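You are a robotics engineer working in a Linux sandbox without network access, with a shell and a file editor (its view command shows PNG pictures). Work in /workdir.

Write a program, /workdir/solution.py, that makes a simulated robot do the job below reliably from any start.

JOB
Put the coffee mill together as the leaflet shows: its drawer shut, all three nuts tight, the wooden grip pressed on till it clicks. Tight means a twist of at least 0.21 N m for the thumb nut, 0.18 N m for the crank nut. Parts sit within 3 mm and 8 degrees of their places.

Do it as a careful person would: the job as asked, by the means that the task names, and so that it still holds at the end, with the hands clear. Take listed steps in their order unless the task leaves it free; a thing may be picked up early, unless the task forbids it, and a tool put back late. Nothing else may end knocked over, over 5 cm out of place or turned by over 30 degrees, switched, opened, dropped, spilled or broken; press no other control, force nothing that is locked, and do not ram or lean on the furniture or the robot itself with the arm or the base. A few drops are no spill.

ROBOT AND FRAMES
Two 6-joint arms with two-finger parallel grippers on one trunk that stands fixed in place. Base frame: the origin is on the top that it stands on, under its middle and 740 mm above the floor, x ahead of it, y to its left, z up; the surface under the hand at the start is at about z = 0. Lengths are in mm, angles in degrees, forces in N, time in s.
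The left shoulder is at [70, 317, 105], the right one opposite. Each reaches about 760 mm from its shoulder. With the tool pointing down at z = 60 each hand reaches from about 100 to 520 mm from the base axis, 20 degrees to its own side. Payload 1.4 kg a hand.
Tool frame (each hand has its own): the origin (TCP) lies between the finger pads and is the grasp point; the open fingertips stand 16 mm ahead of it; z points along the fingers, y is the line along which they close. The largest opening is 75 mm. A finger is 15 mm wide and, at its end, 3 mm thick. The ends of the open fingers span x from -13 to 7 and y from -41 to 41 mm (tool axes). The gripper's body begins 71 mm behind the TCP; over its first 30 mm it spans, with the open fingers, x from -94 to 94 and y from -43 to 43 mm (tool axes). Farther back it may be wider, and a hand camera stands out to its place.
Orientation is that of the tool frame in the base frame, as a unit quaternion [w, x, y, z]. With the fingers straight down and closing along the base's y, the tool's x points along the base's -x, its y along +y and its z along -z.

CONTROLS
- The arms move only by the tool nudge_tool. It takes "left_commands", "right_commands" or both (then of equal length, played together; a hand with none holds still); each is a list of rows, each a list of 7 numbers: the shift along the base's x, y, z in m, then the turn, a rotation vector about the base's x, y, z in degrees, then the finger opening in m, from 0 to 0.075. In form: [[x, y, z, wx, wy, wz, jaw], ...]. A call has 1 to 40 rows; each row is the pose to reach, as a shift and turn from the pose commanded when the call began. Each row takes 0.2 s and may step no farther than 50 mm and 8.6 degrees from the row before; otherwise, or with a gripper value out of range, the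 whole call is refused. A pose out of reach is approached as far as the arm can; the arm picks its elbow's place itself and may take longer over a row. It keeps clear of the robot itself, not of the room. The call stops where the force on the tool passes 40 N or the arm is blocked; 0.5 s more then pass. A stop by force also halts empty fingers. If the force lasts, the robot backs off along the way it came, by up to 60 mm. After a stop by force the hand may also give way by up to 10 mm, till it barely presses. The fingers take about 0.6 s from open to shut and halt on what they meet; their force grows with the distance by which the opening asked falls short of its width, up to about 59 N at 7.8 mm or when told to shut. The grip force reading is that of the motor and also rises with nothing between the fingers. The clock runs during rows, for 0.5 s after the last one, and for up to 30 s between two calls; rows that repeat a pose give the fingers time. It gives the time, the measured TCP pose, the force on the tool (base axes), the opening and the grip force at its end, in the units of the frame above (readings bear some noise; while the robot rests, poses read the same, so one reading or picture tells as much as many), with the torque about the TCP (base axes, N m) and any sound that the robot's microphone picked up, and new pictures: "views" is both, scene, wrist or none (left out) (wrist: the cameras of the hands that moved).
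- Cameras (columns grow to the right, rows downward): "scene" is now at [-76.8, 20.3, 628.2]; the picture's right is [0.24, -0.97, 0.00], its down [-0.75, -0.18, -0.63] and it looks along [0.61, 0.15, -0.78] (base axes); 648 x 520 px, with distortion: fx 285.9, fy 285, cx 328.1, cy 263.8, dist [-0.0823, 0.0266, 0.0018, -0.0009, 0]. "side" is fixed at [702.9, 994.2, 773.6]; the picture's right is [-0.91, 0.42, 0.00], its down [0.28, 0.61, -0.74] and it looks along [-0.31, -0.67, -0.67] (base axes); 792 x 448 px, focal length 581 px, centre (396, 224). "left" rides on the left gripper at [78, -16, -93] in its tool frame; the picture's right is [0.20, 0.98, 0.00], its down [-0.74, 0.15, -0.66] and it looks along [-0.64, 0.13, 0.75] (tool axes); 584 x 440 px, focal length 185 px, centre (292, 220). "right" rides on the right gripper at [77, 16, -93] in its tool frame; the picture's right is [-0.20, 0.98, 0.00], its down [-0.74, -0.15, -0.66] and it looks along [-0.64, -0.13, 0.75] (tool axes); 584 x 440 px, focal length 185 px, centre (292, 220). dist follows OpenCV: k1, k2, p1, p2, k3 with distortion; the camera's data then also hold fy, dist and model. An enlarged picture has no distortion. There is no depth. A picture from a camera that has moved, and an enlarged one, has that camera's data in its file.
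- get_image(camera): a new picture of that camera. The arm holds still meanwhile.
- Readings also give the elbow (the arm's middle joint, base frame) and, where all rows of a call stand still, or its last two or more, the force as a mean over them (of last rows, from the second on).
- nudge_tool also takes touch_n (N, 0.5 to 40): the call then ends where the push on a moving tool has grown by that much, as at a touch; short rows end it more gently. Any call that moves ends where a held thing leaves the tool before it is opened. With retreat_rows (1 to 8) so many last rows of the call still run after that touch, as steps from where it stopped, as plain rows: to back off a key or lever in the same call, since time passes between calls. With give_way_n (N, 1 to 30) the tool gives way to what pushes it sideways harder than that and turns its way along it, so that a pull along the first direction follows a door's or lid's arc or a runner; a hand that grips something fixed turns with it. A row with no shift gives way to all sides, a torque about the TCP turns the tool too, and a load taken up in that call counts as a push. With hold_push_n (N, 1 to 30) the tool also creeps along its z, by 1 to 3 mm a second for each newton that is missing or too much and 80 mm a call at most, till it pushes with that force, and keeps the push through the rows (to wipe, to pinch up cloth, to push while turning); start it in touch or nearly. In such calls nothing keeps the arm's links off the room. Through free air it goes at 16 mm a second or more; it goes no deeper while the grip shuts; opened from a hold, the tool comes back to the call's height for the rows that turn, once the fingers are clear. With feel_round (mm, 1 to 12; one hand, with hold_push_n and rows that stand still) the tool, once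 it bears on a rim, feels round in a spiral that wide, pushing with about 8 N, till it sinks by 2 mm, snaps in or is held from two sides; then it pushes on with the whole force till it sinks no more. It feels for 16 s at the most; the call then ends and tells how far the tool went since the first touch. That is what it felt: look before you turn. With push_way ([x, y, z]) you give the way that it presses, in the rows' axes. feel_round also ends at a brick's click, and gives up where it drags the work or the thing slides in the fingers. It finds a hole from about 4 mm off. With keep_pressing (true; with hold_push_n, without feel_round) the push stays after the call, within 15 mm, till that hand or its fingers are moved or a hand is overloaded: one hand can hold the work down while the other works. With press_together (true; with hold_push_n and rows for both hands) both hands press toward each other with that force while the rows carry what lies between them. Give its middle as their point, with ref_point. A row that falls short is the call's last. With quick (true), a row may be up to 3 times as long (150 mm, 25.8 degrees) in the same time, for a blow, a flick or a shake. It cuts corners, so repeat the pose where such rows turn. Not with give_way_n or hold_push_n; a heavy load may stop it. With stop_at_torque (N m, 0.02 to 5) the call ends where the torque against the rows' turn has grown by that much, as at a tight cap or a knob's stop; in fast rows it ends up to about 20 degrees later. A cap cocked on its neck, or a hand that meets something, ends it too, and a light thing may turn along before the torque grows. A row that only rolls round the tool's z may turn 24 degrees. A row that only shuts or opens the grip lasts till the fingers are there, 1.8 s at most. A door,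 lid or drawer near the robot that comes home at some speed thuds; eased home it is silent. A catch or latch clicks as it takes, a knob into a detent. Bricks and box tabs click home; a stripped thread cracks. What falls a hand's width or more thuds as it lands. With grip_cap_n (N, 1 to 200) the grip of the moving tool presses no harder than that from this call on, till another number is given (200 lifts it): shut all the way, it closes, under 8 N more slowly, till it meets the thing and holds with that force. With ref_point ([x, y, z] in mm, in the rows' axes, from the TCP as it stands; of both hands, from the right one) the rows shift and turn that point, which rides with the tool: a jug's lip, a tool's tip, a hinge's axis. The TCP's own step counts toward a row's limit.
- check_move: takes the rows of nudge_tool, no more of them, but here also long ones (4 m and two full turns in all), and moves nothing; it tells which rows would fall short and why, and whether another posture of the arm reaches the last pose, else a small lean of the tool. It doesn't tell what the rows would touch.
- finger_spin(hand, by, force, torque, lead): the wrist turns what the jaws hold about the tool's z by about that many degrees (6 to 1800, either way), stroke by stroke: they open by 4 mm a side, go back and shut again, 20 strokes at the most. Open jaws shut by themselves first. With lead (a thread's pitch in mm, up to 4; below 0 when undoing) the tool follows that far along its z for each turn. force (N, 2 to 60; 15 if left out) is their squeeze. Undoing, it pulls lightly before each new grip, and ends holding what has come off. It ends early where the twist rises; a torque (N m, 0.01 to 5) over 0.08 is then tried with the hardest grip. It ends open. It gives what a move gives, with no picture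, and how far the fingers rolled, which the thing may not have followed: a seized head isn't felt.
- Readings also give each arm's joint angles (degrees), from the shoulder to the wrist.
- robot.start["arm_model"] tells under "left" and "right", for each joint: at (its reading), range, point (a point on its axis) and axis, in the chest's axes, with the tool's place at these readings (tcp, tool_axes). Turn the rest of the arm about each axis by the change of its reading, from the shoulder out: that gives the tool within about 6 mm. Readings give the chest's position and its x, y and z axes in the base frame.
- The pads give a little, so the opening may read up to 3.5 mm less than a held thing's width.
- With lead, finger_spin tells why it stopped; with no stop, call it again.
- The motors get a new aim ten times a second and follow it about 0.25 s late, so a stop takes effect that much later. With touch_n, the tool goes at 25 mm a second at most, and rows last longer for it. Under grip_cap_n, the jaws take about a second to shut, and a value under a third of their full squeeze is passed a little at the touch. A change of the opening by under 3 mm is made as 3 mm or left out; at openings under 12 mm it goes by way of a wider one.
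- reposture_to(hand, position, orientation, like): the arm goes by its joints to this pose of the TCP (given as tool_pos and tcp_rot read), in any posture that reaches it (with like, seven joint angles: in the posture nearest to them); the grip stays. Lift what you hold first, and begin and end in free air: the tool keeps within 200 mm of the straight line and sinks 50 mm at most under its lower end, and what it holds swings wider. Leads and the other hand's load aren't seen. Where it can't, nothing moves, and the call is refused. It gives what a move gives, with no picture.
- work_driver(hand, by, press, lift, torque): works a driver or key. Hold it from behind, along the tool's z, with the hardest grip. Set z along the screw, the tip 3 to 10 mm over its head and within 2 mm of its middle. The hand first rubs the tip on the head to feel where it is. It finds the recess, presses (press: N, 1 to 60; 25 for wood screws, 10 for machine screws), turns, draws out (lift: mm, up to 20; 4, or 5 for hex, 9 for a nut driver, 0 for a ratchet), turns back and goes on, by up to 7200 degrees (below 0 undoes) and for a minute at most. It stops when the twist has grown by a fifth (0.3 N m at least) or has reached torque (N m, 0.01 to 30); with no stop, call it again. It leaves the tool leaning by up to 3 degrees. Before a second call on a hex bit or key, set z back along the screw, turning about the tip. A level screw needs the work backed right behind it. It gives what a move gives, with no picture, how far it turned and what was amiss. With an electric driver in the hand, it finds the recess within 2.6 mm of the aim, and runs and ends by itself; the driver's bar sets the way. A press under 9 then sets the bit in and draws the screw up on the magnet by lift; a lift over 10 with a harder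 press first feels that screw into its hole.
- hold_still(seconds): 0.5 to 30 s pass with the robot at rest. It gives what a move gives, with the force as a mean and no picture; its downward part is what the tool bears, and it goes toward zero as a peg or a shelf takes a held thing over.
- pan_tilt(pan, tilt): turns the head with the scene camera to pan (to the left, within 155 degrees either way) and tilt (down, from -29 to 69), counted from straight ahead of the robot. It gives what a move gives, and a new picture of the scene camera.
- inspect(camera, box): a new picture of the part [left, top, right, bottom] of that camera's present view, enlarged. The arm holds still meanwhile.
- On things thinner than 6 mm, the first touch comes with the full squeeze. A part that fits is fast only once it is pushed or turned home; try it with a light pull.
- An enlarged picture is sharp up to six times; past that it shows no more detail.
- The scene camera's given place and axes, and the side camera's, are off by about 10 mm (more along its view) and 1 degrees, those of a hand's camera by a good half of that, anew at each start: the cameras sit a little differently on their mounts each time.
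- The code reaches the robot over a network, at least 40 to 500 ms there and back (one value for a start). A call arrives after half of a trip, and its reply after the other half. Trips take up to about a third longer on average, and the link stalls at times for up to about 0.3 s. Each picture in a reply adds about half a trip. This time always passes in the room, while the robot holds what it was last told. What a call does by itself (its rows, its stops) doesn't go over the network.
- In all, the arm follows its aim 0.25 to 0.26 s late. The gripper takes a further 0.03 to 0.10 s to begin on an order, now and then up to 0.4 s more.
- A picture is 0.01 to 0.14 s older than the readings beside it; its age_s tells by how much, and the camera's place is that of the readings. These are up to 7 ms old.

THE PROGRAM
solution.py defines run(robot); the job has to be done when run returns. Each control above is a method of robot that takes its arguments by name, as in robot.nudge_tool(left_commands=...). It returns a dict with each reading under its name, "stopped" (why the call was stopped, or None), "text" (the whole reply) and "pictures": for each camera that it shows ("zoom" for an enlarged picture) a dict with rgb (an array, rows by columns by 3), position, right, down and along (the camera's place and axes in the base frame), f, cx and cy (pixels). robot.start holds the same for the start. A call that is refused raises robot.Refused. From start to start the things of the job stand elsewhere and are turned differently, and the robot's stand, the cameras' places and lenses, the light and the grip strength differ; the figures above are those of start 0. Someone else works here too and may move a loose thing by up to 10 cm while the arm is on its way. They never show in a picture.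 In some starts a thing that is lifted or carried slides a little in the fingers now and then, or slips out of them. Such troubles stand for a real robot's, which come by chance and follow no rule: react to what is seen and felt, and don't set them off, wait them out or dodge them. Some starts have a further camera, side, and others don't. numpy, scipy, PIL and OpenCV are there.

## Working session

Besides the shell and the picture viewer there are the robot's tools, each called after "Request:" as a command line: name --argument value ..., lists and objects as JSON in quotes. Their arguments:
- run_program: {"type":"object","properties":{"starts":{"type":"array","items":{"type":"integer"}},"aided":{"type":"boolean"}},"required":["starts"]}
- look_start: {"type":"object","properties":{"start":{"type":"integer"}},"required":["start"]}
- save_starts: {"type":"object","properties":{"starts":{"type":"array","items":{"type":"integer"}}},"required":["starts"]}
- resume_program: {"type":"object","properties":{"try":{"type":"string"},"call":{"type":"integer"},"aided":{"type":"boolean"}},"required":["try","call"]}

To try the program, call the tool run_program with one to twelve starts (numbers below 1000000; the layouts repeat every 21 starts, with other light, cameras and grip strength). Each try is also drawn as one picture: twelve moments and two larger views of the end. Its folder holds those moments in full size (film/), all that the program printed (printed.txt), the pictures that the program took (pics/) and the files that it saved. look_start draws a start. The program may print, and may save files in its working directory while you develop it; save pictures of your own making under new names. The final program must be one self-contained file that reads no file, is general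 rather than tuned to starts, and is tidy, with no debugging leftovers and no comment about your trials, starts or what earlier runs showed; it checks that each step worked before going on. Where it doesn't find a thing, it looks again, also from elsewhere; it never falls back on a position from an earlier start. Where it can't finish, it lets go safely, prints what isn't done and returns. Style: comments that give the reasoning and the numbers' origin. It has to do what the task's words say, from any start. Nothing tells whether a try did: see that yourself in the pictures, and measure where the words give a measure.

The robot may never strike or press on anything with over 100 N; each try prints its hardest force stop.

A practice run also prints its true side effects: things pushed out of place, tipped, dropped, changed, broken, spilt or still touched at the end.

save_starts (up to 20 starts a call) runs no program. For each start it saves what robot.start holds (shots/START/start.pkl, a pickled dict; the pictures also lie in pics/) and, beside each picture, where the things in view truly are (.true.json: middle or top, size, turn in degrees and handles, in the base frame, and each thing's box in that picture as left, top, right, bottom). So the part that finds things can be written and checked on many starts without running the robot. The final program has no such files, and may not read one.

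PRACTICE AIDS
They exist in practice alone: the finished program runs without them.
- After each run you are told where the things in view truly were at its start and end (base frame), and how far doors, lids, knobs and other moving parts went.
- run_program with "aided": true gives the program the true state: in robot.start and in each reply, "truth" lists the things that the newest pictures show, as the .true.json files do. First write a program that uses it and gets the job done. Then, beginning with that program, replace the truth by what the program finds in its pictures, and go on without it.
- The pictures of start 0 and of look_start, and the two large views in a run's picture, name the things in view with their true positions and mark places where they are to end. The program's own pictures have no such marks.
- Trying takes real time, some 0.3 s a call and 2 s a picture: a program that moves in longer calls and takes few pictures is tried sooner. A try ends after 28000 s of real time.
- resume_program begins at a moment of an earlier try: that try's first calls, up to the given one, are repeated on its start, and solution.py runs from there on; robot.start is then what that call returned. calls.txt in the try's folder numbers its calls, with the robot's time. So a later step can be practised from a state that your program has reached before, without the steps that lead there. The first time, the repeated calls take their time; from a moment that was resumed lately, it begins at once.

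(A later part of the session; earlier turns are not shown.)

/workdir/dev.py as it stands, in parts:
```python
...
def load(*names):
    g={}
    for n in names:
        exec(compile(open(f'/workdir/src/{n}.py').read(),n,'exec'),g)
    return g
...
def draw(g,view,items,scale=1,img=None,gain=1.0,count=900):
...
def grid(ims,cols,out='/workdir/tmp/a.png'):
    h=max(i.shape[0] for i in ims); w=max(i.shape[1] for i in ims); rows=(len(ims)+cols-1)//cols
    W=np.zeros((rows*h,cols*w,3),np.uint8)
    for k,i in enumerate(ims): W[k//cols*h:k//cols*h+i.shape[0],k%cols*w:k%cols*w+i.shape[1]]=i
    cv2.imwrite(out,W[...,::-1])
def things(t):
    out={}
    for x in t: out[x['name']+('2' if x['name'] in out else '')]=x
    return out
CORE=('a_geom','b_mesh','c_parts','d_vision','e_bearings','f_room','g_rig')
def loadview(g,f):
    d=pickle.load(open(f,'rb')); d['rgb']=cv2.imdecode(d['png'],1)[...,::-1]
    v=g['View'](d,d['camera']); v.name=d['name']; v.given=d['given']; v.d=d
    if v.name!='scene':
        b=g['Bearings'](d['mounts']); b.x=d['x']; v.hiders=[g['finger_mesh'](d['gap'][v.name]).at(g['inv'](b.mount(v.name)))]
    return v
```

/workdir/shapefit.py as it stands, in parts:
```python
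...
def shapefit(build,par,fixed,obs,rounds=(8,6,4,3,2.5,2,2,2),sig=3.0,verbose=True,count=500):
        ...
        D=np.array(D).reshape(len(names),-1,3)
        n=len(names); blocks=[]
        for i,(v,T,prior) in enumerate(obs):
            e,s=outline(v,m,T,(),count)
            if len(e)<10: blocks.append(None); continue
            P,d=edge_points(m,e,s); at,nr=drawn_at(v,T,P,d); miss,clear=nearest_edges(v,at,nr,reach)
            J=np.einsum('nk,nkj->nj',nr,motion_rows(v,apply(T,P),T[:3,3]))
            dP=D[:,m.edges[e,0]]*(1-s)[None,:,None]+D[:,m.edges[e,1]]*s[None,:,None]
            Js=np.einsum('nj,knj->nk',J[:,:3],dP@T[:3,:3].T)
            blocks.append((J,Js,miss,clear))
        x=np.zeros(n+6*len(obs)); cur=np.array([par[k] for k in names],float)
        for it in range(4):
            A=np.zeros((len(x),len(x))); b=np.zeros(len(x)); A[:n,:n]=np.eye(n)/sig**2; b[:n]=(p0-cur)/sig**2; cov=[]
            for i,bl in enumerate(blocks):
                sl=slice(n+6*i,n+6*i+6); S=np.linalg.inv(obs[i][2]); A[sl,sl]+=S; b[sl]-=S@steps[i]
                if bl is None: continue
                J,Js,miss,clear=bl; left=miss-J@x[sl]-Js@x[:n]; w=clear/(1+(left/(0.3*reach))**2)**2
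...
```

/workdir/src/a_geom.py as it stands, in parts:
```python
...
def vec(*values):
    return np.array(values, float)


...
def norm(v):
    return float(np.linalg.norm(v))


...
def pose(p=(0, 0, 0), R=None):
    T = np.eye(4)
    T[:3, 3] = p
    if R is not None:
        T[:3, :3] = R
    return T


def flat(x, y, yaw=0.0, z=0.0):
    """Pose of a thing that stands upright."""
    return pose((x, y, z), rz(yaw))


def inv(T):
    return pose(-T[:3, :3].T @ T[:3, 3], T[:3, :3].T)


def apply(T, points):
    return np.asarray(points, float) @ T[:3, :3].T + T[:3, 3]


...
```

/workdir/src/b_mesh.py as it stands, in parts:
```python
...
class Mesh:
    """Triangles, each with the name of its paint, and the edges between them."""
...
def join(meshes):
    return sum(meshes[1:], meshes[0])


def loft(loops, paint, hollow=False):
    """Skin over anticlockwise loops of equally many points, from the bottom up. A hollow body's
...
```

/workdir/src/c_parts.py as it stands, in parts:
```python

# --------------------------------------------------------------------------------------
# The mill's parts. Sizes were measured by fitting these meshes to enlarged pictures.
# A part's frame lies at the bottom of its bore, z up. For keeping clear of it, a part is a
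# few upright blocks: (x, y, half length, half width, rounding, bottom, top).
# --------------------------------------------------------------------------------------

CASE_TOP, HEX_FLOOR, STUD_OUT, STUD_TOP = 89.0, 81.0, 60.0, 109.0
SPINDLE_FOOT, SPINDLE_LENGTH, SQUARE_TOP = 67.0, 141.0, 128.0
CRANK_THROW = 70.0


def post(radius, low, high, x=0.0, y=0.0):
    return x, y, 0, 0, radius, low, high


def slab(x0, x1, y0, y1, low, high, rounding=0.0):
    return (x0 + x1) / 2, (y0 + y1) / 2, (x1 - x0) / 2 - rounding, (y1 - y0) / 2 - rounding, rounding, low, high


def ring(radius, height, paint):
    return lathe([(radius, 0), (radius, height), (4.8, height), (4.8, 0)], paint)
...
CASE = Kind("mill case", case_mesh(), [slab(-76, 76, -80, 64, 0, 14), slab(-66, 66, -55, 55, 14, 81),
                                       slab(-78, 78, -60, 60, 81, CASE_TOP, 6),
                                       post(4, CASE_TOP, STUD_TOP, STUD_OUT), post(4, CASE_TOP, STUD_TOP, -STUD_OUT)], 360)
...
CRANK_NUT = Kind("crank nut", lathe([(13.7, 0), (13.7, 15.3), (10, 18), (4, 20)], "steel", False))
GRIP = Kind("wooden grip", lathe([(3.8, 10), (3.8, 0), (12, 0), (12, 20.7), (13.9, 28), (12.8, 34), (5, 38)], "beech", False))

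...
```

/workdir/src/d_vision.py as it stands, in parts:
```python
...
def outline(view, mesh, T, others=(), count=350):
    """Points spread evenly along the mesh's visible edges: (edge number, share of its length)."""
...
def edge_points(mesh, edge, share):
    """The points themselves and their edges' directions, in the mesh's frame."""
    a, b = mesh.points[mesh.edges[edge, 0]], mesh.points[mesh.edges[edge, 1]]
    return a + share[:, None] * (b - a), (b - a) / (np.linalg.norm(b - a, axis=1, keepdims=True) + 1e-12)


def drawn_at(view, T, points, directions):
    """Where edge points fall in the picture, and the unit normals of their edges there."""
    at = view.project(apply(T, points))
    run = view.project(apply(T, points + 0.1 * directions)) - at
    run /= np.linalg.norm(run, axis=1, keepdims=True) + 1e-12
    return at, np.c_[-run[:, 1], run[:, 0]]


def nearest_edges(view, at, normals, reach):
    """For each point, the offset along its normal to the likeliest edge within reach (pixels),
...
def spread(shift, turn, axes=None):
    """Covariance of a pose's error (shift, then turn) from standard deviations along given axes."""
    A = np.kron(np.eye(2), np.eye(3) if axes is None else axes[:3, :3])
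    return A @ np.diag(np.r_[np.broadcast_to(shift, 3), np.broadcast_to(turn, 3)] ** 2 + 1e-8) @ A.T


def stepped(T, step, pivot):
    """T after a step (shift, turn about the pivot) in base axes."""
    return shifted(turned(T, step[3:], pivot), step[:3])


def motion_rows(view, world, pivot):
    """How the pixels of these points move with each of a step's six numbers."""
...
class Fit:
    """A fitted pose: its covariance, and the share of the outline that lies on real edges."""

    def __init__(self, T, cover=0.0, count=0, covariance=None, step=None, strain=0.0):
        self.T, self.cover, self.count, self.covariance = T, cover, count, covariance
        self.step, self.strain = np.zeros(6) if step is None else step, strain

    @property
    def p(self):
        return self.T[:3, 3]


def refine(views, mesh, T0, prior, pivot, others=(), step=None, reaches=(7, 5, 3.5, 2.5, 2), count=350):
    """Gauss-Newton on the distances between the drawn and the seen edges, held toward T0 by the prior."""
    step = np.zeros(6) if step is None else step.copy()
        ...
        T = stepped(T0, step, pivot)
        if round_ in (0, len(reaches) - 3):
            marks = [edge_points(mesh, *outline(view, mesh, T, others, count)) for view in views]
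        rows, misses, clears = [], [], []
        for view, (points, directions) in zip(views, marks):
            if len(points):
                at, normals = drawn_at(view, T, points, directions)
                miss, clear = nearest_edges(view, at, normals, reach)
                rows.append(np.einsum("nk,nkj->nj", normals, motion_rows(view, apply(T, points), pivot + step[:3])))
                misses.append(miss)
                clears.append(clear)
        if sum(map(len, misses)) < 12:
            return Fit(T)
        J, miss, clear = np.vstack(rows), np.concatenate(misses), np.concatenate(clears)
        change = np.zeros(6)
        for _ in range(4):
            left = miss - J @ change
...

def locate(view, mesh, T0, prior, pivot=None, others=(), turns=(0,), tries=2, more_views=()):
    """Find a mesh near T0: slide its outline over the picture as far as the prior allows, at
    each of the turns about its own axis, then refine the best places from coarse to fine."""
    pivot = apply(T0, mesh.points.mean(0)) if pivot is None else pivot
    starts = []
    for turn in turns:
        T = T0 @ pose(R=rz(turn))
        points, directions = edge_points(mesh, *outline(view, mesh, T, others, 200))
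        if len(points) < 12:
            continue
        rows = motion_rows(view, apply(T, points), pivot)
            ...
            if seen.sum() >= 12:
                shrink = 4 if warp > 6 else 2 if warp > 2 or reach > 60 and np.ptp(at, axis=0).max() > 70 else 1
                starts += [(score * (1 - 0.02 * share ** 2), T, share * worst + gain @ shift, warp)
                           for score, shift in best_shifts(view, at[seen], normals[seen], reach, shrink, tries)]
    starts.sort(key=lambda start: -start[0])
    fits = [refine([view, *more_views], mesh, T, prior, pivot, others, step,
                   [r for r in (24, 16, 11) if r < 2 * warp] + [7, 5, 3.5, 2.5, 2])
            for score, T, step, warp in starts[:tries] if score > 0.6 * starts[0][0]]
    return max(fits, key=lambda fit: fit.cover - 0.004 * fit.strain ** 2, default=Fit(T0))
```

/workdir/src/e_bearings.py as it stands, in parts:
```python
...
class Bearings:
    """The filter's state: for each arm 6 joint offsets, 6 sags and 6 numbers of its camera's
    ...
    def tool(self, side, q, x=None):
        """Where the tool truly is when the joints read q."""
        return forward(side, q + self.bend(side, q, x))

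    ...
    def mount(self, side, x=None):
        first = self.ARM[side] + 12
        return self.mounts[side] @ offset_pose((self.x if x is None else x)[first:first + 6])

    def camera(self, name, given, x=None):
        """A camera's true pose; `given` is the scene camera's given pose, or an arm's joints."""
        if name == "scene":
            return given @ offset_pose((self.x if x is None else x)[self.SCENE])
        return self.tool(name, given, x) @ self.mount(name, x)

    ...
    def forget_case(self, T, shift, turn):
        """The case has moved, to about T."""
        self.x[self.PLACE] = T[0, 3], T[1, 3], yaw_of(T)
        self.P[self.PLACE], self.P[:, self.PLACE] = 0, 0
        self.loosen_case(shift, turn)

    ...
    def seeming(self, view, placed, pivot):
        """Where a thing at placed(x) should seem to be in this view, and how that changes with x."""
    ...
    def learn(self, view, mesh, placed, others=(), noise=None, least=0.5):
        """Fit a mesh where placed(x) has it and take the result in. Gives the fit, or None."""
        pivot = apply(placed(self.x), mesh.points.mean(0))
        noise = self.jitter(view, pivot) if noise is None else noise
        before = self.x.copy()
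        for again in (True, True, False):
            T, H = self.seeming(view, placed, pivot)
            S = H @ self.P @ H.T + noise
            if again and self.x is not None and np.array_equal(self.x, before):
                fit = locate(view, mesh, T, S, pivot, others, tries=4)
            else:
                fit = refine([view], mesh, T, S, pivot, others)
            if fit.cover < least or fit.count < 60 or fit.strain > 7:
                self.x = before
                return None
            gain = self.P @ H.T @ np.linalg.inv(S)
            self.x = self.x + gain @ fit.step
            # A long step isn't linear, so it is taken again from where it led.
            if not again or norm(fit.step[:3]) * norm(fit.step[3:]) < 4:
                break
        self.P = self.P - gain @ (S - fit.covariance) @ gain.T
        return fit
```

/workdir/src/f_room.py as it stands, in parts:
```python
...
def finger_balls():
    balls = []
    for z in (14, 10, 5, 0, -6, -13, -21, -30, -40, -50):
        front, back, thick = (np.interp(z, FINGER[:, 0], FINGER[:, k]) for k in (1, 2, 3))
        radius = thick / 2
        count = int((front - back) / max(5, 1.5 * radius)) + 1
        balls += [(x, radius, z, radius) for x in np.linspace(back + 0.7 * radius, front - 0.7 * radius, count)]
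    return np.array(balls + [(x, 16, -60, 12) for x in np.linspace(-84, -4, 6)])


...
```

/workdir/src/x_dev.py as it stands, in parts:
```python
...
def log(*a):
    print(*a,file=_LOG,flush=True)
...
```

View /workdir/tmp/a.png

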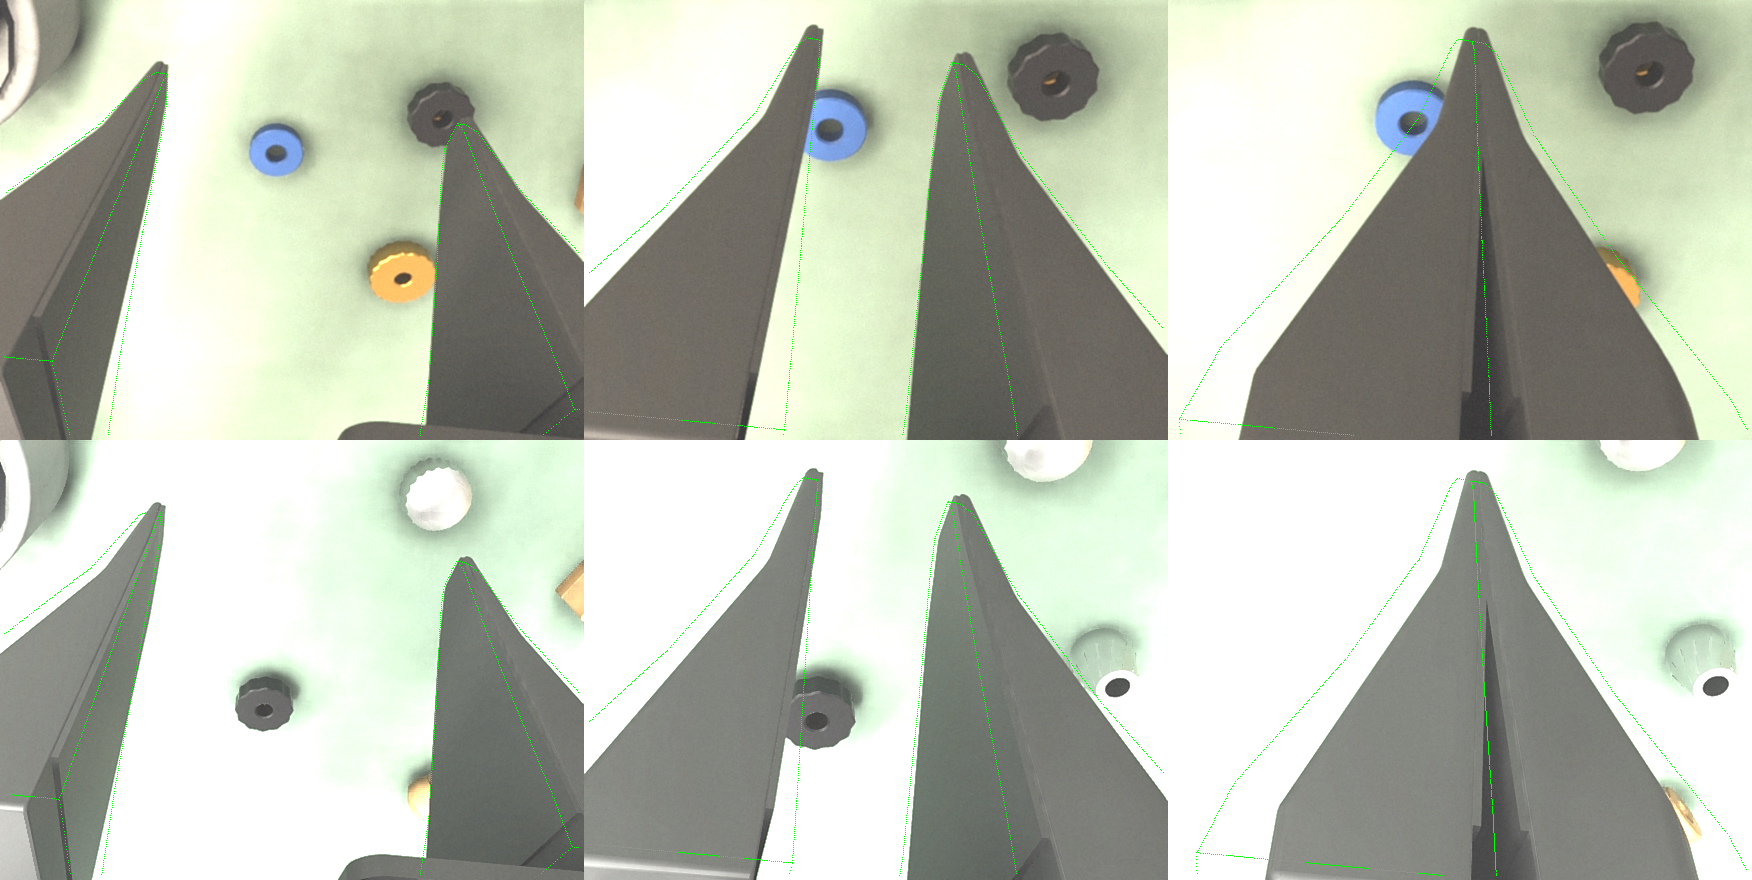

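```bash
cd /workdir && cat > tmp/f.py <<'E'
from dev import *
g=load(*CORE); globals().update(g)
par=dict(z0=16.,f0=2.,b0=-5.,t0=1.8, f1=3.5,b1=-9.,t1=2.8, z2=-4.,f2=4.,b2=-19.,t2=5.5, f3=4.5,b3=-35.,t3=13.,i3=0.5,j3=0.5, f4=5.,b4=-55.,t4=21.,i4=1.,j4=1.,i2=0.,j2=0.,i0=0.)
def build(gap,z0,f0,b0,t0,f1,b1,t1,z2,f2,b2,t2,f3,b3,t3,i3,j3,f4,b4,t4,i4,j4,i2,j2,i0):
    S=[(-44,f4,b4,t4,i4,j4),(-25,f3,b3,t3,i3,j3),(z2,f2,b2,t2,i2,j2),(12.5,f1,b1,t1,i0,i0),(z0,f0,b0,t0,i0,i0)]
    one=loft(np.array([[(f,i,z),(f,t,z),(b,t,z),(b,j,z)] for z,f,b,t,i,j in S])+(0,gap/2,0),'f')
    m=one+Mesh(one.points*(1,-1,1),one.faces[:,::-1],one.paints); m.creased[:]=False
    return m
obs=[]
for s in (9,13,24,31):
    for f in sorted(glob.glob(f'runs/008_start{s}/v*.pkl')):
        pass
    for l in open(f'runs/008_start{s}/log.txt'):
        if l.startswith('self'):
            v=loadview(g,f'runs/008_start{s}/v{int(l.split()[1]):03d}.pkl'); v.hiders=[]
            v.camera=inv(v.d['T'][v.name])@v.camera; obs.append((v,(s,v.name),v.d['gap'][v.name]))
keys=sorted({o[1] for o in obs}); steps={k:np.zeros(6) for k in keys}; names=list(par); n=len(names); p0=np.array(list(par.values())); piv=vec(0,0,0)
for reach in (30,24,16,12,8,6,4,3,3,2.5,2.5):
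    blocks=[]
    for v,key,gap in obs:
        m=build(gap,**par); D=np.array([(build(gap,**{**par,k:par[k]+.01}).points-m.points)/.01 for k in names])
        T=stepped(np.eye(4),steps[key],piv); e,s=outline(v,m,T,(),300); P,d=edge_points(m,e,s); ok=P[:,2]>-42; e,s,P,d=e[ok],s[ok],P[ok],d[ok]
        at,nr=drawn_at(v,T,P,d); miss,clear=nearest_edges(v,at,nr,reach)
        J=np.einsum('nk,nkj->nj',nr,motion_rows(v,apply(T,P),piv)); dP=D[:,m.edges[e,0]]*(1-s)[None,:,None]+D[:,m.edges[e,1]]*s[None,:,None]
        blocks.append((keys.index(key),np.c_[np.einsum('nj,knj->nk',J[:,:3],dP@T[:3,:3].T),J],miss,clear))
    x=np.zeros(n+6*len(keys)); cur=np.array([par[k] for k in names])
    for it in range(4):
        A=np.zeros((len(x),len(x))); b=np.zeros(len(x)); A[:n,:n]=np.eye(n)/9; b[:n]=(p0-cur)/9; cov=[]
        for i,k in enumerate(keys):
            S=np.linalg.inv(spread((.8,.8,.5),.25) if k[1]=='left' else spread(3,.4)); sl=slice(n+6*i,n+6*i+6); A[sl,sl]+=S; b[sl]-=S@steps[k]
        for i,JJ,miss,clear in blocks:
            idx=np.r_[np.arange(n),np.arange(n+6*i,n+6*i+6)]; left=miss-JJ@x[idx]; w=0.1*clear/(1+(left/(0.3*reach))**2)**2/max(.5,reach/8)**2
            cov.append(np.mean(clear*np.exp(-.5*(left/1.2)**2))); A[np.ix_(idx,idx)]+=JJ.T@(JJ*w[:,None]); b[idx]+=JJ.T@(w*miss)
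        x=np.linalg.solve(A,b)
    for k,d in zip(names,x): par[k]+=d
    for i,k in enumerate(keys): steps[k]+=x[n+6*i:n+6*i+6]
sd=np.sqrt(np.diag(np.linalg.inv(A)))[:n]
print(' '.join('%s=%.2f(%.1f)'%(k,par[k],s) for k,s in zip(names,sd)),np.round(cov,2))
for k in keys: print(k,steps[k])
grid([draw(g,obs[k][0],[(build(obs[k][2],**par),stepped(np.eye(4),steps[obs[k][1]],piv))],1,gain=1.5) for k in (0,2,3,4,5,6)],3)
E
./py tmp/f.py
```

```text
z0=17.07(0.2) f0=5.07(0.4) b0=-5.45(0.5) t0=2.30(0.1) f1=5.78(0.4) b1=-11.30(0.4) t1=3.11(0.1) z2=-9.55(0.3) f2=5.24(0.4) b2=-29.83(0.4) t2=7.31(0.1) f3=7.09(0.4) b3=-43.40(0.5) t3=11.84(0.1) i3=0.55(0.0) j3=1.67(0.0) f4=6.93(0.4) b4=-60.67(0.7) t4=19.69(0.1) i4=1.56(0.0) j4=2.78(0.1) i2=0.07(0.1) j2=0.71(0.0) i0=-0.01(0.0) [0.9  0.84 0.57 0.41 0.92 0.82 0.61 0.36 0.92 0.88 0.73 0.44 0.88 0.9  0.56 0.43 0.88 0.84 0.54 0.38 0.29 0.19 0.05 0.18 0.79 0.75 0.54 0.45 0.35 0.33 0.24 0.12]
(9, 'left') [ 1.13 -0.04 -2.54 -0.46 -0.13  0.34]
(9, 'right') [-0.52 -5.8  -2.6   1.11 -0.24  0.78]
(13, 'left') [ 2.04 -0.11 -3.1  -0.33  0.11 -0.27]
(13, 'right') [ 3.42  2.74 -0.82  1.03  0.43  0.09]
(24, 'left') [-0.38  0.8  -1.14 -0.3   0.06  0.18]
(24, 'right') [  2.97  -2.3  -11.79   0.96  -0.16   1.06]
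(31, 'left') [-4.13 -3.15  7.82 -0.81  0.11 -0.21]
(31, 'right') [-3.42  5.61 -1.1  -0.13  0.39  0.64]
```

View /workdir/tmp/a.png

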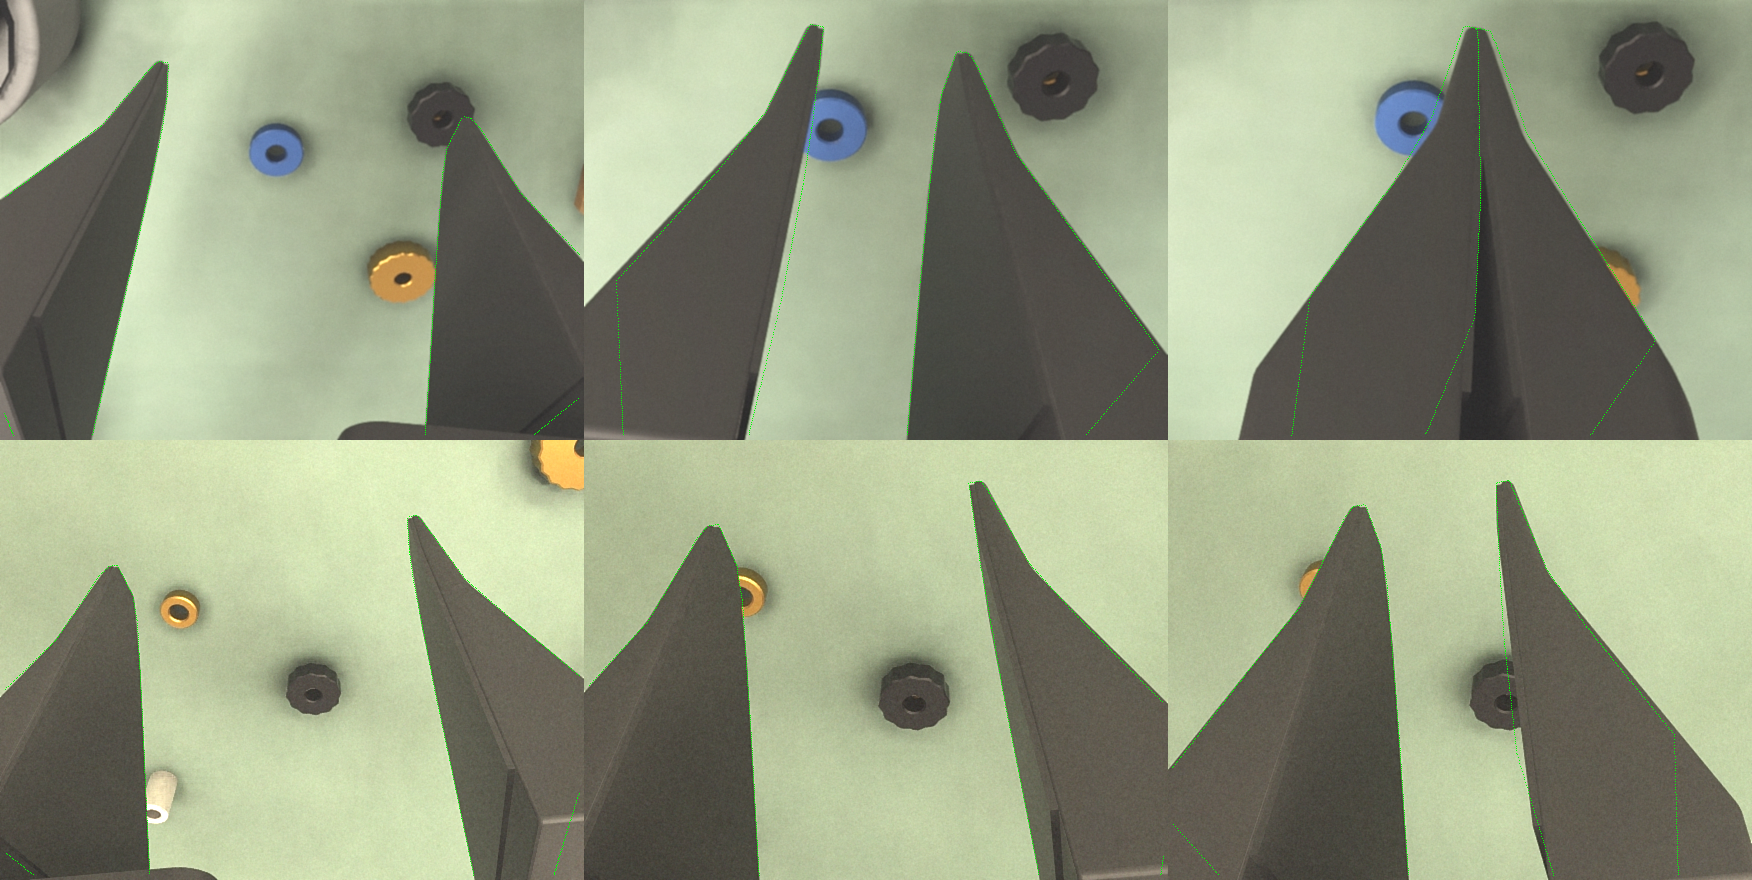

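```bash
cd /workdir && grep -v self runs/008_start31/log.txt | cut -c1-230; python3 - <<'E'
s=open('tmp/f.py').read()
s=s.replace("par=dict(z0=16.,f0=2.,b0=-5.,t0=1.8, f1=3.5,b1=-9.,t1=2.8, z2=-4.,f2=4.,b2=-19.,t2=5.5, f3=4.5,b3=-35.,t3=13.,i3=0.5,j3=0.5, f4=5.,b4=-55.,t4=21.,i4=1.,j4=1.,i2=0.,j2=0.,i0=0.)",
"par=dict(z0=15.5,f0=5.,b0=-5.,t0=2.2, f1=5.5,b1=-11.,t1=3., z2=-10.,f2=5.,b2=-29.,t2=6., f3=6.,b3=-43.,t3=12.,i3=1.5,j3=1.5, f4=6.,b4=-60.,t4=20.,i4=2.5,j4=2.5,i2=0.7,j2=0.7,i0=0.,g1=5.,g2=5.,g3=5.,g4=5.,z1=11.5)")
s=s.replace("i2,j2,i0):","i2,j2,i0,g1,g2,g3,g4,z1):").replace("S=[(-44,f4,b4,t4,i4,j4),(-25,f3,b3,t3,i3,j3),(z2,f2,b2,t2,i2,j2),(12.5,f1,b1,t1,i0,i0),(z0,f0,b0,t0,i0,i0)]",
"S=[(-50,f4,b4,t4,i4,j4,g4),(-28,f3,b3,t3,i3,j3,g3),(z2,f2,b2,t2,i2,j2,g2),(z1,f1,b1,t1,i0,i0,g1),(z0,f0,b0,t0,i0,i0,f0)]")
s=s.replace("[(f,i,z),(f,t,z),(b,t,z),(b,j,z)] for z,f,b,t,i,j in S","[(f,i,z),(g,t,z),(b,j+1.5+.1*(16-z),z),(b,j,z)] for z,f,b,t,i,j,g in S").replace("P[:,2]>-42","P[:,2]>-48").replace("for s in (9,13,24,31)","for s in (9,13,24)").replace("(30,24,16","(40,40,30,30,24,24,16,16")
s=s.replace("t3=12.","t3=14.").replace("t4=20.","t4=23.")
open('tmp/f.py','w').write(s)
E
./py tmp/f.py
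```

```text
0 scene (0.76, 407, 0.0, array([ 0.19, -0.03, -0.16, -0.  , -0.03,  0.  ]))
1 left None
2 left None
3 left None
4 left (0.56, 441, 0.6, array([ 0.53, -0.25, -0.12, -0.25,  0.39, -0.36]))
5 left None
6 left None
7 left (0.52, 458, 1.4, array([ 0.26, -1.42, -0.77, -0.06,  0.12,  0.05]))
left 7 [ 0.19 -0.85 -0.37  0.59  0.61  2.64  0.    0.01 -0.02  0.46  0.36  0.   -5.22 -1.51 -8.69  0.05 -0.12  0.06] [0.56 0.55 0.75 0.48 0.33 0.67 0.   0.07 0.1  0.1  0.25 0.2  2.33 2.7  1.66 0.29 0.36 0.36]
12 right (0.66, 467, 0.1, array([-0.63,  0.21, -0.46,  0.02,  0.02,  0.03]))
13 right (0.62, 456, 3.5, array([-1.38, -2.5 , -4.05, -0.43,  0.07,  0.03]))
right 2 [-0.61  0.94 -0.41  0.5   1.13 -2.05  0.    0.11 -0.02  0.45  0.31 -0.    3.02  3.05  6.59 -0.27 -0.33 -0.38] [0.56 0.57 0.78 0.65 0.51 0.56 0.   0.07 0.09 0.1  0.25 0.2  3.38 2.69 2.52 0.34 0.38 0.38]
z0=15.32(0.3) f0=5.43(0.4) b0=-5.49(0.4) t0=2.85(0.0) f1=10.54(0.4) b1=-17.27(0.5) t1=5.02(0.1) z2=-11.92(0.3) f2=7.99(0.6) b2=-29.70(0.5) t2=7.55(0.1) f3=11.92(0.5) b3=-44.04(0.5) t3=12.50(0.1) i3=1.66(0.1) j3=1.80(0.0) f4=11.84(0.5) b4=-63.79(0.8) t4=21.67(0.1) i4=2.87(0.1) j4=3.04(0.1) i2=0.66(0.0) j2=0.82(0.0) i0=0.10(0.0) g1=5.70(0.4) g2=5.72(0.4) g3=7.37(0.4) g4=7.18(0.4) z1=2.44(0.5) [0.92 0.86 0.76 0.36 0.94 0.88 0.7  0.3  0.93 0.91 0.84 0.35 0.9  0.93 0.8  0.34 0.9  0.86 0.6  0.44 0.9  0.85 0.81 0.32]
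(9, 'left') [ 0.46  0.08 -0.47 -0.31 -0.3   0.51]
(9, 'right') [-1.2  -5.88 -0.44  1.21 -0.18  0.87]
(13, 'left') [ 1.38  0.05 -0.91 -0.09 -0.23 -0.01]
(13, 'right') [ 2.79  2.55  1.43  0.83  0.2  -0.14]
(24, 'left') [-0.99  0.86  0.79 -0.21  0.26  0.24]
(24, 'right') [ 0.89 -7.38  5.51  0.08  0.62  0.03]
```

```bash
cd /workdir && python3 - <<'E'
s=open('src/c_parts.py').read()
a=s.index("# ----",s.index("GRIP = Kind"))
s=s[:a]+'''# --------------------------------------------------------------------------------------
# The hand, in the tool frame. A finger is a plate that widens and thickens toward its root.
# Its sections were fitted to the hand camera's pictures: z; the front edge's x at the inner and
# outer face; the back edge's x; how far the inner face stands back; the thickness.
# --------------------------------------------------------------------------------------

FINGER = np.array([(-60, 11.8, 7.2, -88, 3.5, 26), (-50, 11.8, 7.2, -63.8, 2.95, 21.7), (-28, 11.9, 7.4, -44, 1.75, 12.5),
                   (-11.9, 8, 5.7, -29.7, 0.75, 7.55), (2.4, 10.5, 5.7, -17.3, 0.1, 5), (15.3, 5.4, 5.4, -5.5, 0.1, 2.85)])
FINGER_TIP = vec(0, 0, 15.3)


def finger_mesh(gap):
    """Both fingers at an opening. They are matt black, so only their outline shows."""
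    loops = np.array([[(inner, back_off, z), (outer, thick, z), (back, back_off + 3.1 - 0.1 * z, z), (back, back_off, z)]
                      for z, inner, outer, back, back_off, thick in FINGER])
    one = loft(loops + (0, gap / 2, 0), "black")
    both = one + Mesh(one.points * (1, -1, 1), one.faces[:, ::-1], one.paints)
    both.creased[:] = False
    return both
'''
open('src/c_parts.py','w').write(s)
s=open('src/f_room.py').read()
s=s.replace("for k in (1, 2, 3))","for k in (2, 3, 5))").replace("for z in (14, 10,","for z in (13.9, 10,")
open('src/f_room.py','w').write(s)
E
cat > tmp/t.py <<'E'
from dev import *
g=load(*CORE); globals().update(g)
ims=[]; t=things(loadview(g,'runs/008_start31/v000.pkl').d['truth'])['mill case']; Tc=flat(*t['centre'][:2],t['yaw'])@pose((0,8,0))
for k in (1,2,3,4,5,6):
    v=loadview(g,f'runs/008_start31/v{k:03d}.pkl')
    fit=locate(v,CASE.mesh,Tc,spread(10,2),tries=6); print(k,fit.cover,fit.step)
    ims.append(draw(g,v,[(CASE.mesh,fit.T)],1,gain=1.5))
grid(ims,3)
E
./py tmp/t.py
```

```text
1 0.3845092981627535 [ 0.4   6.    5.96 -0.17  1.31  3.15]
2 0.3906191496570622 [22.29 11.27 -9.01 -0.26 -1.66  0.88]
3 0.8610217015875055 [ 17.98   3.   -11.87   1.26  -0.     3.32]
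4 0.7672323371779539 [ 19.4   -0.88 -13.07   0.56   1.52   3.06]
5 0.7195044384284259 [12.32  8.89  0.41  0.87 -1.33  1.4 ]
6 0.7380185442751696 [ 7.58 -2.69 -4.26  0.95 -0.1   1.19]
```

View /workdir/tmp/a.png

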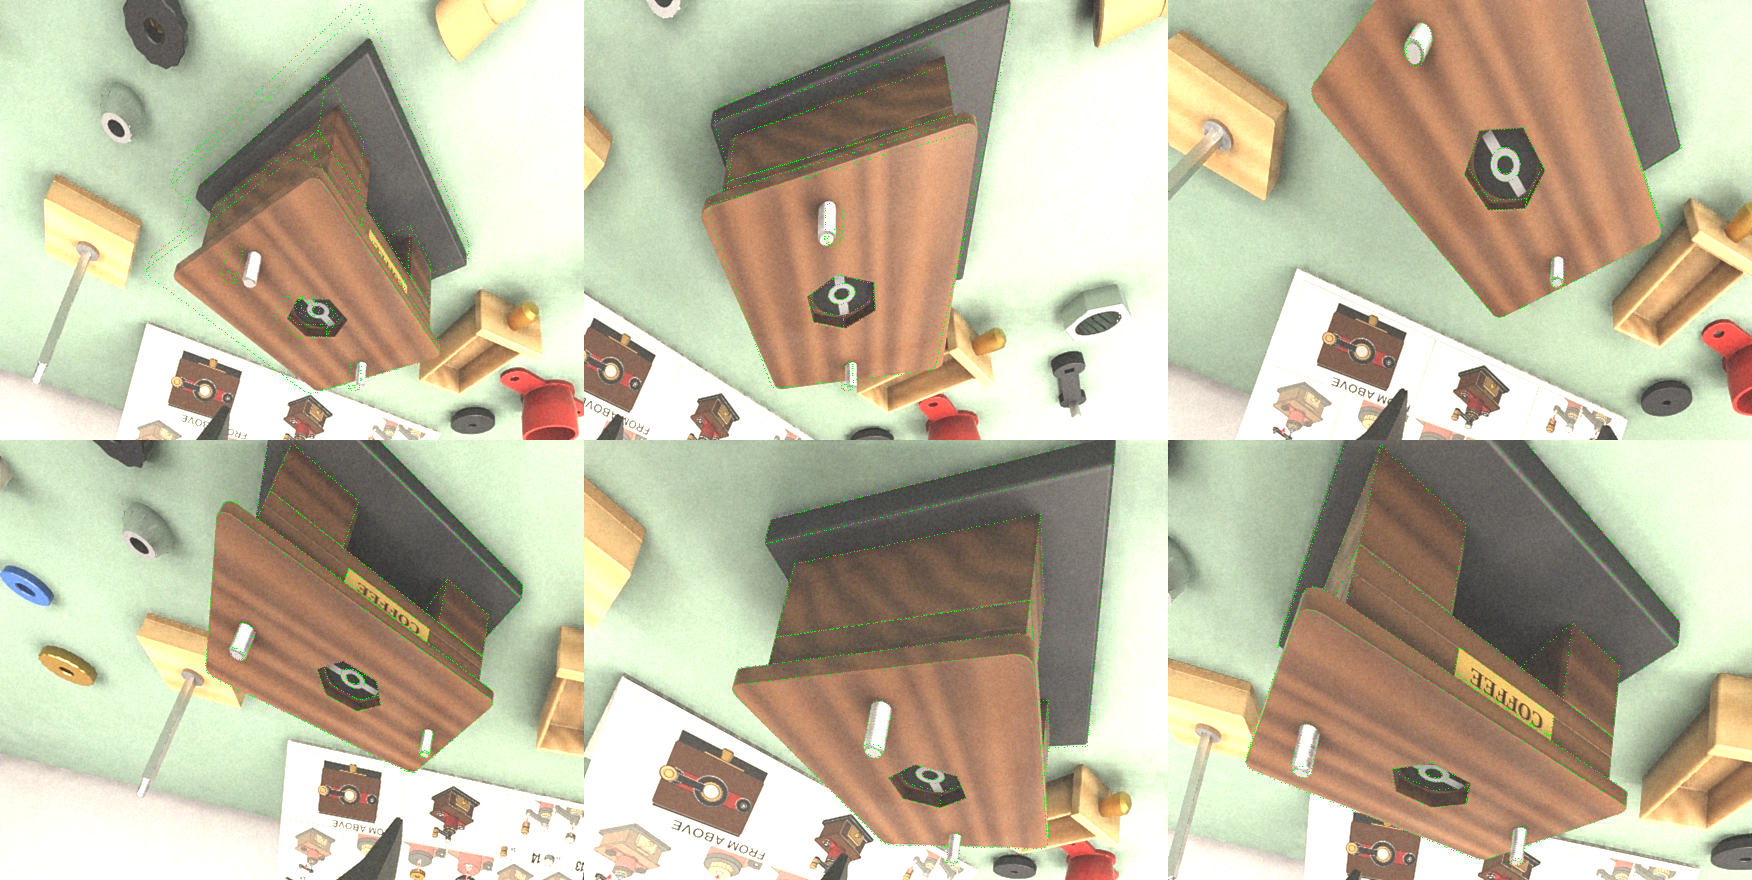

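```bash
cd /workdir && python3 - <<'E'
s=open('src/d_vision.py').read()
s=s.replace('''def locate(view, mesh, T0, prior, pivot=None, others=(), turns=(0,), tries=2, more_views=()):
    """Find a mesh near T0: slide its outline over the picture as far as the prior allows, at
    each of the turns about its own axis, then refine the best places from coarse to fine."""''','''def locate(view, mesh, T0, prior, pivot=None, others=(), turns=(0,), tries=2, more_views=(), restarts=0):
    """Find a mesh near T0: slide its outline over the picture as far as the prior allows, at
    each of the turns about its own axis, then refine the best places from coarse to fine.
    Restarts shake the best fit loose from where it may have caught on the wrong edges."""''')
s=s.replace('''    return max(fits, key=lambda fit: fit.cover - 0.004 * fit.strain ** 2, default=Fit(T0))
''','''    best = max(fits, key=Fit.merit, default=Fit(T0))
    dice = np.random.default_rng(0)
    for attempt in range(restarts if fits else 0):
        # Two starts that end at one well covered place are enough.
        if best.cover > 0.6 and sum(fit.cover > best.cover - 0.03 for fit in fits) >= 2:
            break
        origin = stepped(best.T, np.r_[-best.step[:3], 0, 0, 0], pivot)
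        origin = stepped(origin, np.r_[0, 0, 0, -best.step[3:]], pivot)
        shake = np.linalg.cholesky(prior) @ dice.normal(0, 0.25 + 0.25 * (attempt % 3), 6)
        # The outline's middle stays where it was found; only its warp changes.
        fits.append(refine([view, *more_views], mesh, origin, prior, pivot, others, best.step + shake - gain @ G @ shake,
                           [r for r in (32, 24, 16, 16, 11, 11) if r < 3 * warp] + [7, 7, 5, 3.5, 2.5, 2], 200))
        best = max(fits, key=Fit.merit)
    return best
''')
s=s.replace('''    @property
    def p(self):
        return self.T[:3, 3]
''','''    @property
    def p(self):
        return self.T[:3, 3]

    def merit(self):
        return self.cover - 0.004 * self.strain ** 2
''')
open('src/d_vision.py','w').write(s)
s=open('src/e_bearings.py').read()
s=s.replace('''        for again in (True, True, False):
            T, H = self.seeming(view, placed, pivot)
            S = H @ self.P @ H.T + noise
            if again and self.x is not None and np.array_equal(self.x, before):
                fit = locate(view, mesh, T, S, pivot, others, tries=4)
''','''        for round_ in range(3):
            T, H = self.seeming(view, placed, pivot)
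            S = H @ self.P @ H.T + noise
            if round_ == 0:
                fit = locate(view, mesh, T, S, pivot, others, tries=4, restarts=24)
''').replace("if not again or norm(fit.step[:3])","if norm(fit.step[:3])")
open('src/e_bearings.py','w').write(s)
E
cat > tmp/t.py <<'E'
from dev import *
import time
g=load(*CORE); globals().update(g)
# replay of the calibration: fingers first, then the case
for s in (9,13,24,31):
    V=[loadview(g,f) for f in sorted(glob.glob(f'runs/008_start{s}/v*.pkl'))]
    t=things(V[0].d['truth'])['mill case']; Tc=flat(*t['centre'][:2],t['yaw'])@pose((0,8,0))
    selfs=[int(l.split()[1]) for l in open(f'runs/008_start{s}/log.txt') if l.startswith('self')]
    for fingers in (0,1):
        B=Bearings(V[0].d['mounts']); B.forget_case(Tc,15,3); out=[]; t0=time.time()
        for k in [k for k in selfs if V[k].d['gap'][V[k].name]>40]*fingers+[k for k in range(len(V)) if k not in selfs]:
            v=V[k]; v.camera=B.camera(v.name,v.given)
            if k in selfs:
                v.hiders=[]; f=B.learn(v,finger_mesh(v.d['gap'][v.name]),lambda x:B.tool(v.name,v.given,x),noise=spread(0.5,0.3))
            else:
                if v.name!='scene': v.hiders=[finger_mesh(75).at(inv(B.mount(v.name)))]
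                f=B.learn(v,CASE.mesh,B.case)
            out.append('%s%.2f/%.1f'%(v.name[0],f.cover,f.strain) if f else v.name[0]+'--')
        print(s,' '.join(out),'%.1fs'%(time.time()-t0)); print('    ',B.x[:6],B.x[12:18],B.x[18:24],B.x[30:36],B.x[42:]-[*Tc[:2,3],t['yaw']])
E
./py tmp/t.py
```

```text
9 s0.77/0.0 l0.75/0.5 l0.77/0.7 l0.85/2.2 l0.67/1.0 l0.68/0.9 l0.65/1.5 l0.67/1.3 r0.64/0.1 r0.66/3.5 0.6s
     [-0.13  0.04 -0.04  0.2   0.9   0.47] [-2.55  1.2   0.96  0.03  0.14  0.17] [0.77 0.07 0.06 1.68 1.9  1.09] [ 5.43  1.31 -1.86 -0.39 -0.49 -0.5 ] [-0.55 -2.48 -0.86]
9 l0.93/1.5 l0.89/1.0 r0.95/0.6 r0.93/1.0 s0.77/0.0 l0.75/0.4 l0.77/1.7 l0.84/2.3 l0.67/1.3 l0.69/1.2 l0.64/0.9 l0.66/1.2 r0.64/0.1 r0.64/4.4 0.8s
     [ 0.09  0.04 -0.19  0.15  0.88  0.86] [-2.64  1.55  1.69  0.21  0.21 -0.13] [ 0.1  -0.11  0.05  1.34  2.3   1.19] [ 7.84  1.55 -2.01  0.18  0.53 -0.47] [ 0.51 -1.42 -0.79]
13 s0.71/0.9 l0.75/0.0 l0.75/1.6 l0.76/1.7 l0.69/0.9 l0.73/1.6 l0.71/1.5 r0.60/0.2 r0.57/1.1 0.8s
     [ 0.34 -0.79  0.52 -0.8   1.09  1.03] [-0.03 -0.53  6.49 -0.21 -0.16 -0.12] [ 1.29 -0.01 -0.93 -0.65  2.29 -1.56] [ 4.33  5.04 -1.5  -0.04 -0.11 -0.2 ] [ 1.56  0.35 -0.08]
13 l0.96/1.8 l0.95/1.1 r0.91/0.6 r0.94/0.4 s0.71/0.9 l0.75/0.1 l0.76/1.3 l0.76/1.9 l0.69/1.2 l0.73/1.3 l0.71/1.2 r0.60/0.2 r0.57/0.6 1.0s
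     [ 1.33 -0.62  0.36 -0.87  1.06  0.95] [ 0.48 -0.2   7.56 -0.14 -0.35 -0.03] [ 1.24  0.5  -1.09 -1.31  2.39 -2.23] [ 1.39  8.13 -0.65  0.01  0.37  0.27] [3.32 5.71 0.77]
24 s0.78/0.1 l0.82/0.1 l0.84/2.2 l0.89/2.6 l0.71/2.7 l0.76/1.2 l0.74/1.0 l0.74/1.1 r-- r0.67/0.0 1.0s
     [ 0.87 -0.07  0.03  1.18  2.21 -4.49] [-3.6  -0.65 -8.03  0.07  0.55  0.45] [-0.75 -0.67  0.43  1.53 -0.26  0.29] [-2.35  0.51 -6.64  0.01  0.01  0.05] [-4.37 -3.44 -0.08]
24 l0.95/1.9 l0.93/0.8 r0.92/0.6 r0.96/0.8 s0.78/0.1 l0.82/0.1 l0.83/1.9 l0.87/2.8 l0.72/2.8 l0.76/1.0 l0.74/1.2 l0.74/1.1 r0.71/0.1 r0.68/3.8 0.8s
     [ 0.74 -0.19  0.19  1.1   2.22 -4.07] [-3.26 -0.08 -7.92  0.17  0.45  0.21] [-0.66 -0.98  1.15  1.85  0.    0.64] [ 0.1   3.22 -7.39 -0.83 -0.07 -0.19] [-4.86 -3.99 -0.59]
31 s0.76/0.1 l0.77/0.1 l0.79/3.0 l0.86/2.3 l0.79/1.7 l0.71/2.5 l0.73/1.0 l0.73/1.0 r0.66/0.1 r0.61/3.4 0.6s
     [-0.05  0.17 -0.56  0.22  2.34  3.6 ] [ -1.18   1.72 -18.81   0.12  -0.31  -0.09] [-0.79  0.82 -0.26  0.45  1.36 -1.69] [ 3.57  2.4   4.27 -0.3  -0.32 -0.37] [ 1.37 -3.61 -1.02]
31 l0.88/0.8 l0.93/1.1 r0.97/0.3 r0.97/0.7 s0.76/0.1 l0.77/0.0 l0.79/0.8 l0.87/1.5 l0.78/2.1 l0.70/1.6 l0.73/0.8 l0.74/1.1 r0.66/0.2 r0.61/4.4 0.8s
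     [ 0.64  0.06 -0.23  0.05  2.34  3.67] [ -0.11   2.65 -19.64   0.2   -0.48  -0.11] [ 0.82  0.18 -0.39  0.79  2.21 -1.29] [-4.1   1.99 11.2  -0.06 -0.47  0.09] [ 1.67  0.46 -0.52]
```

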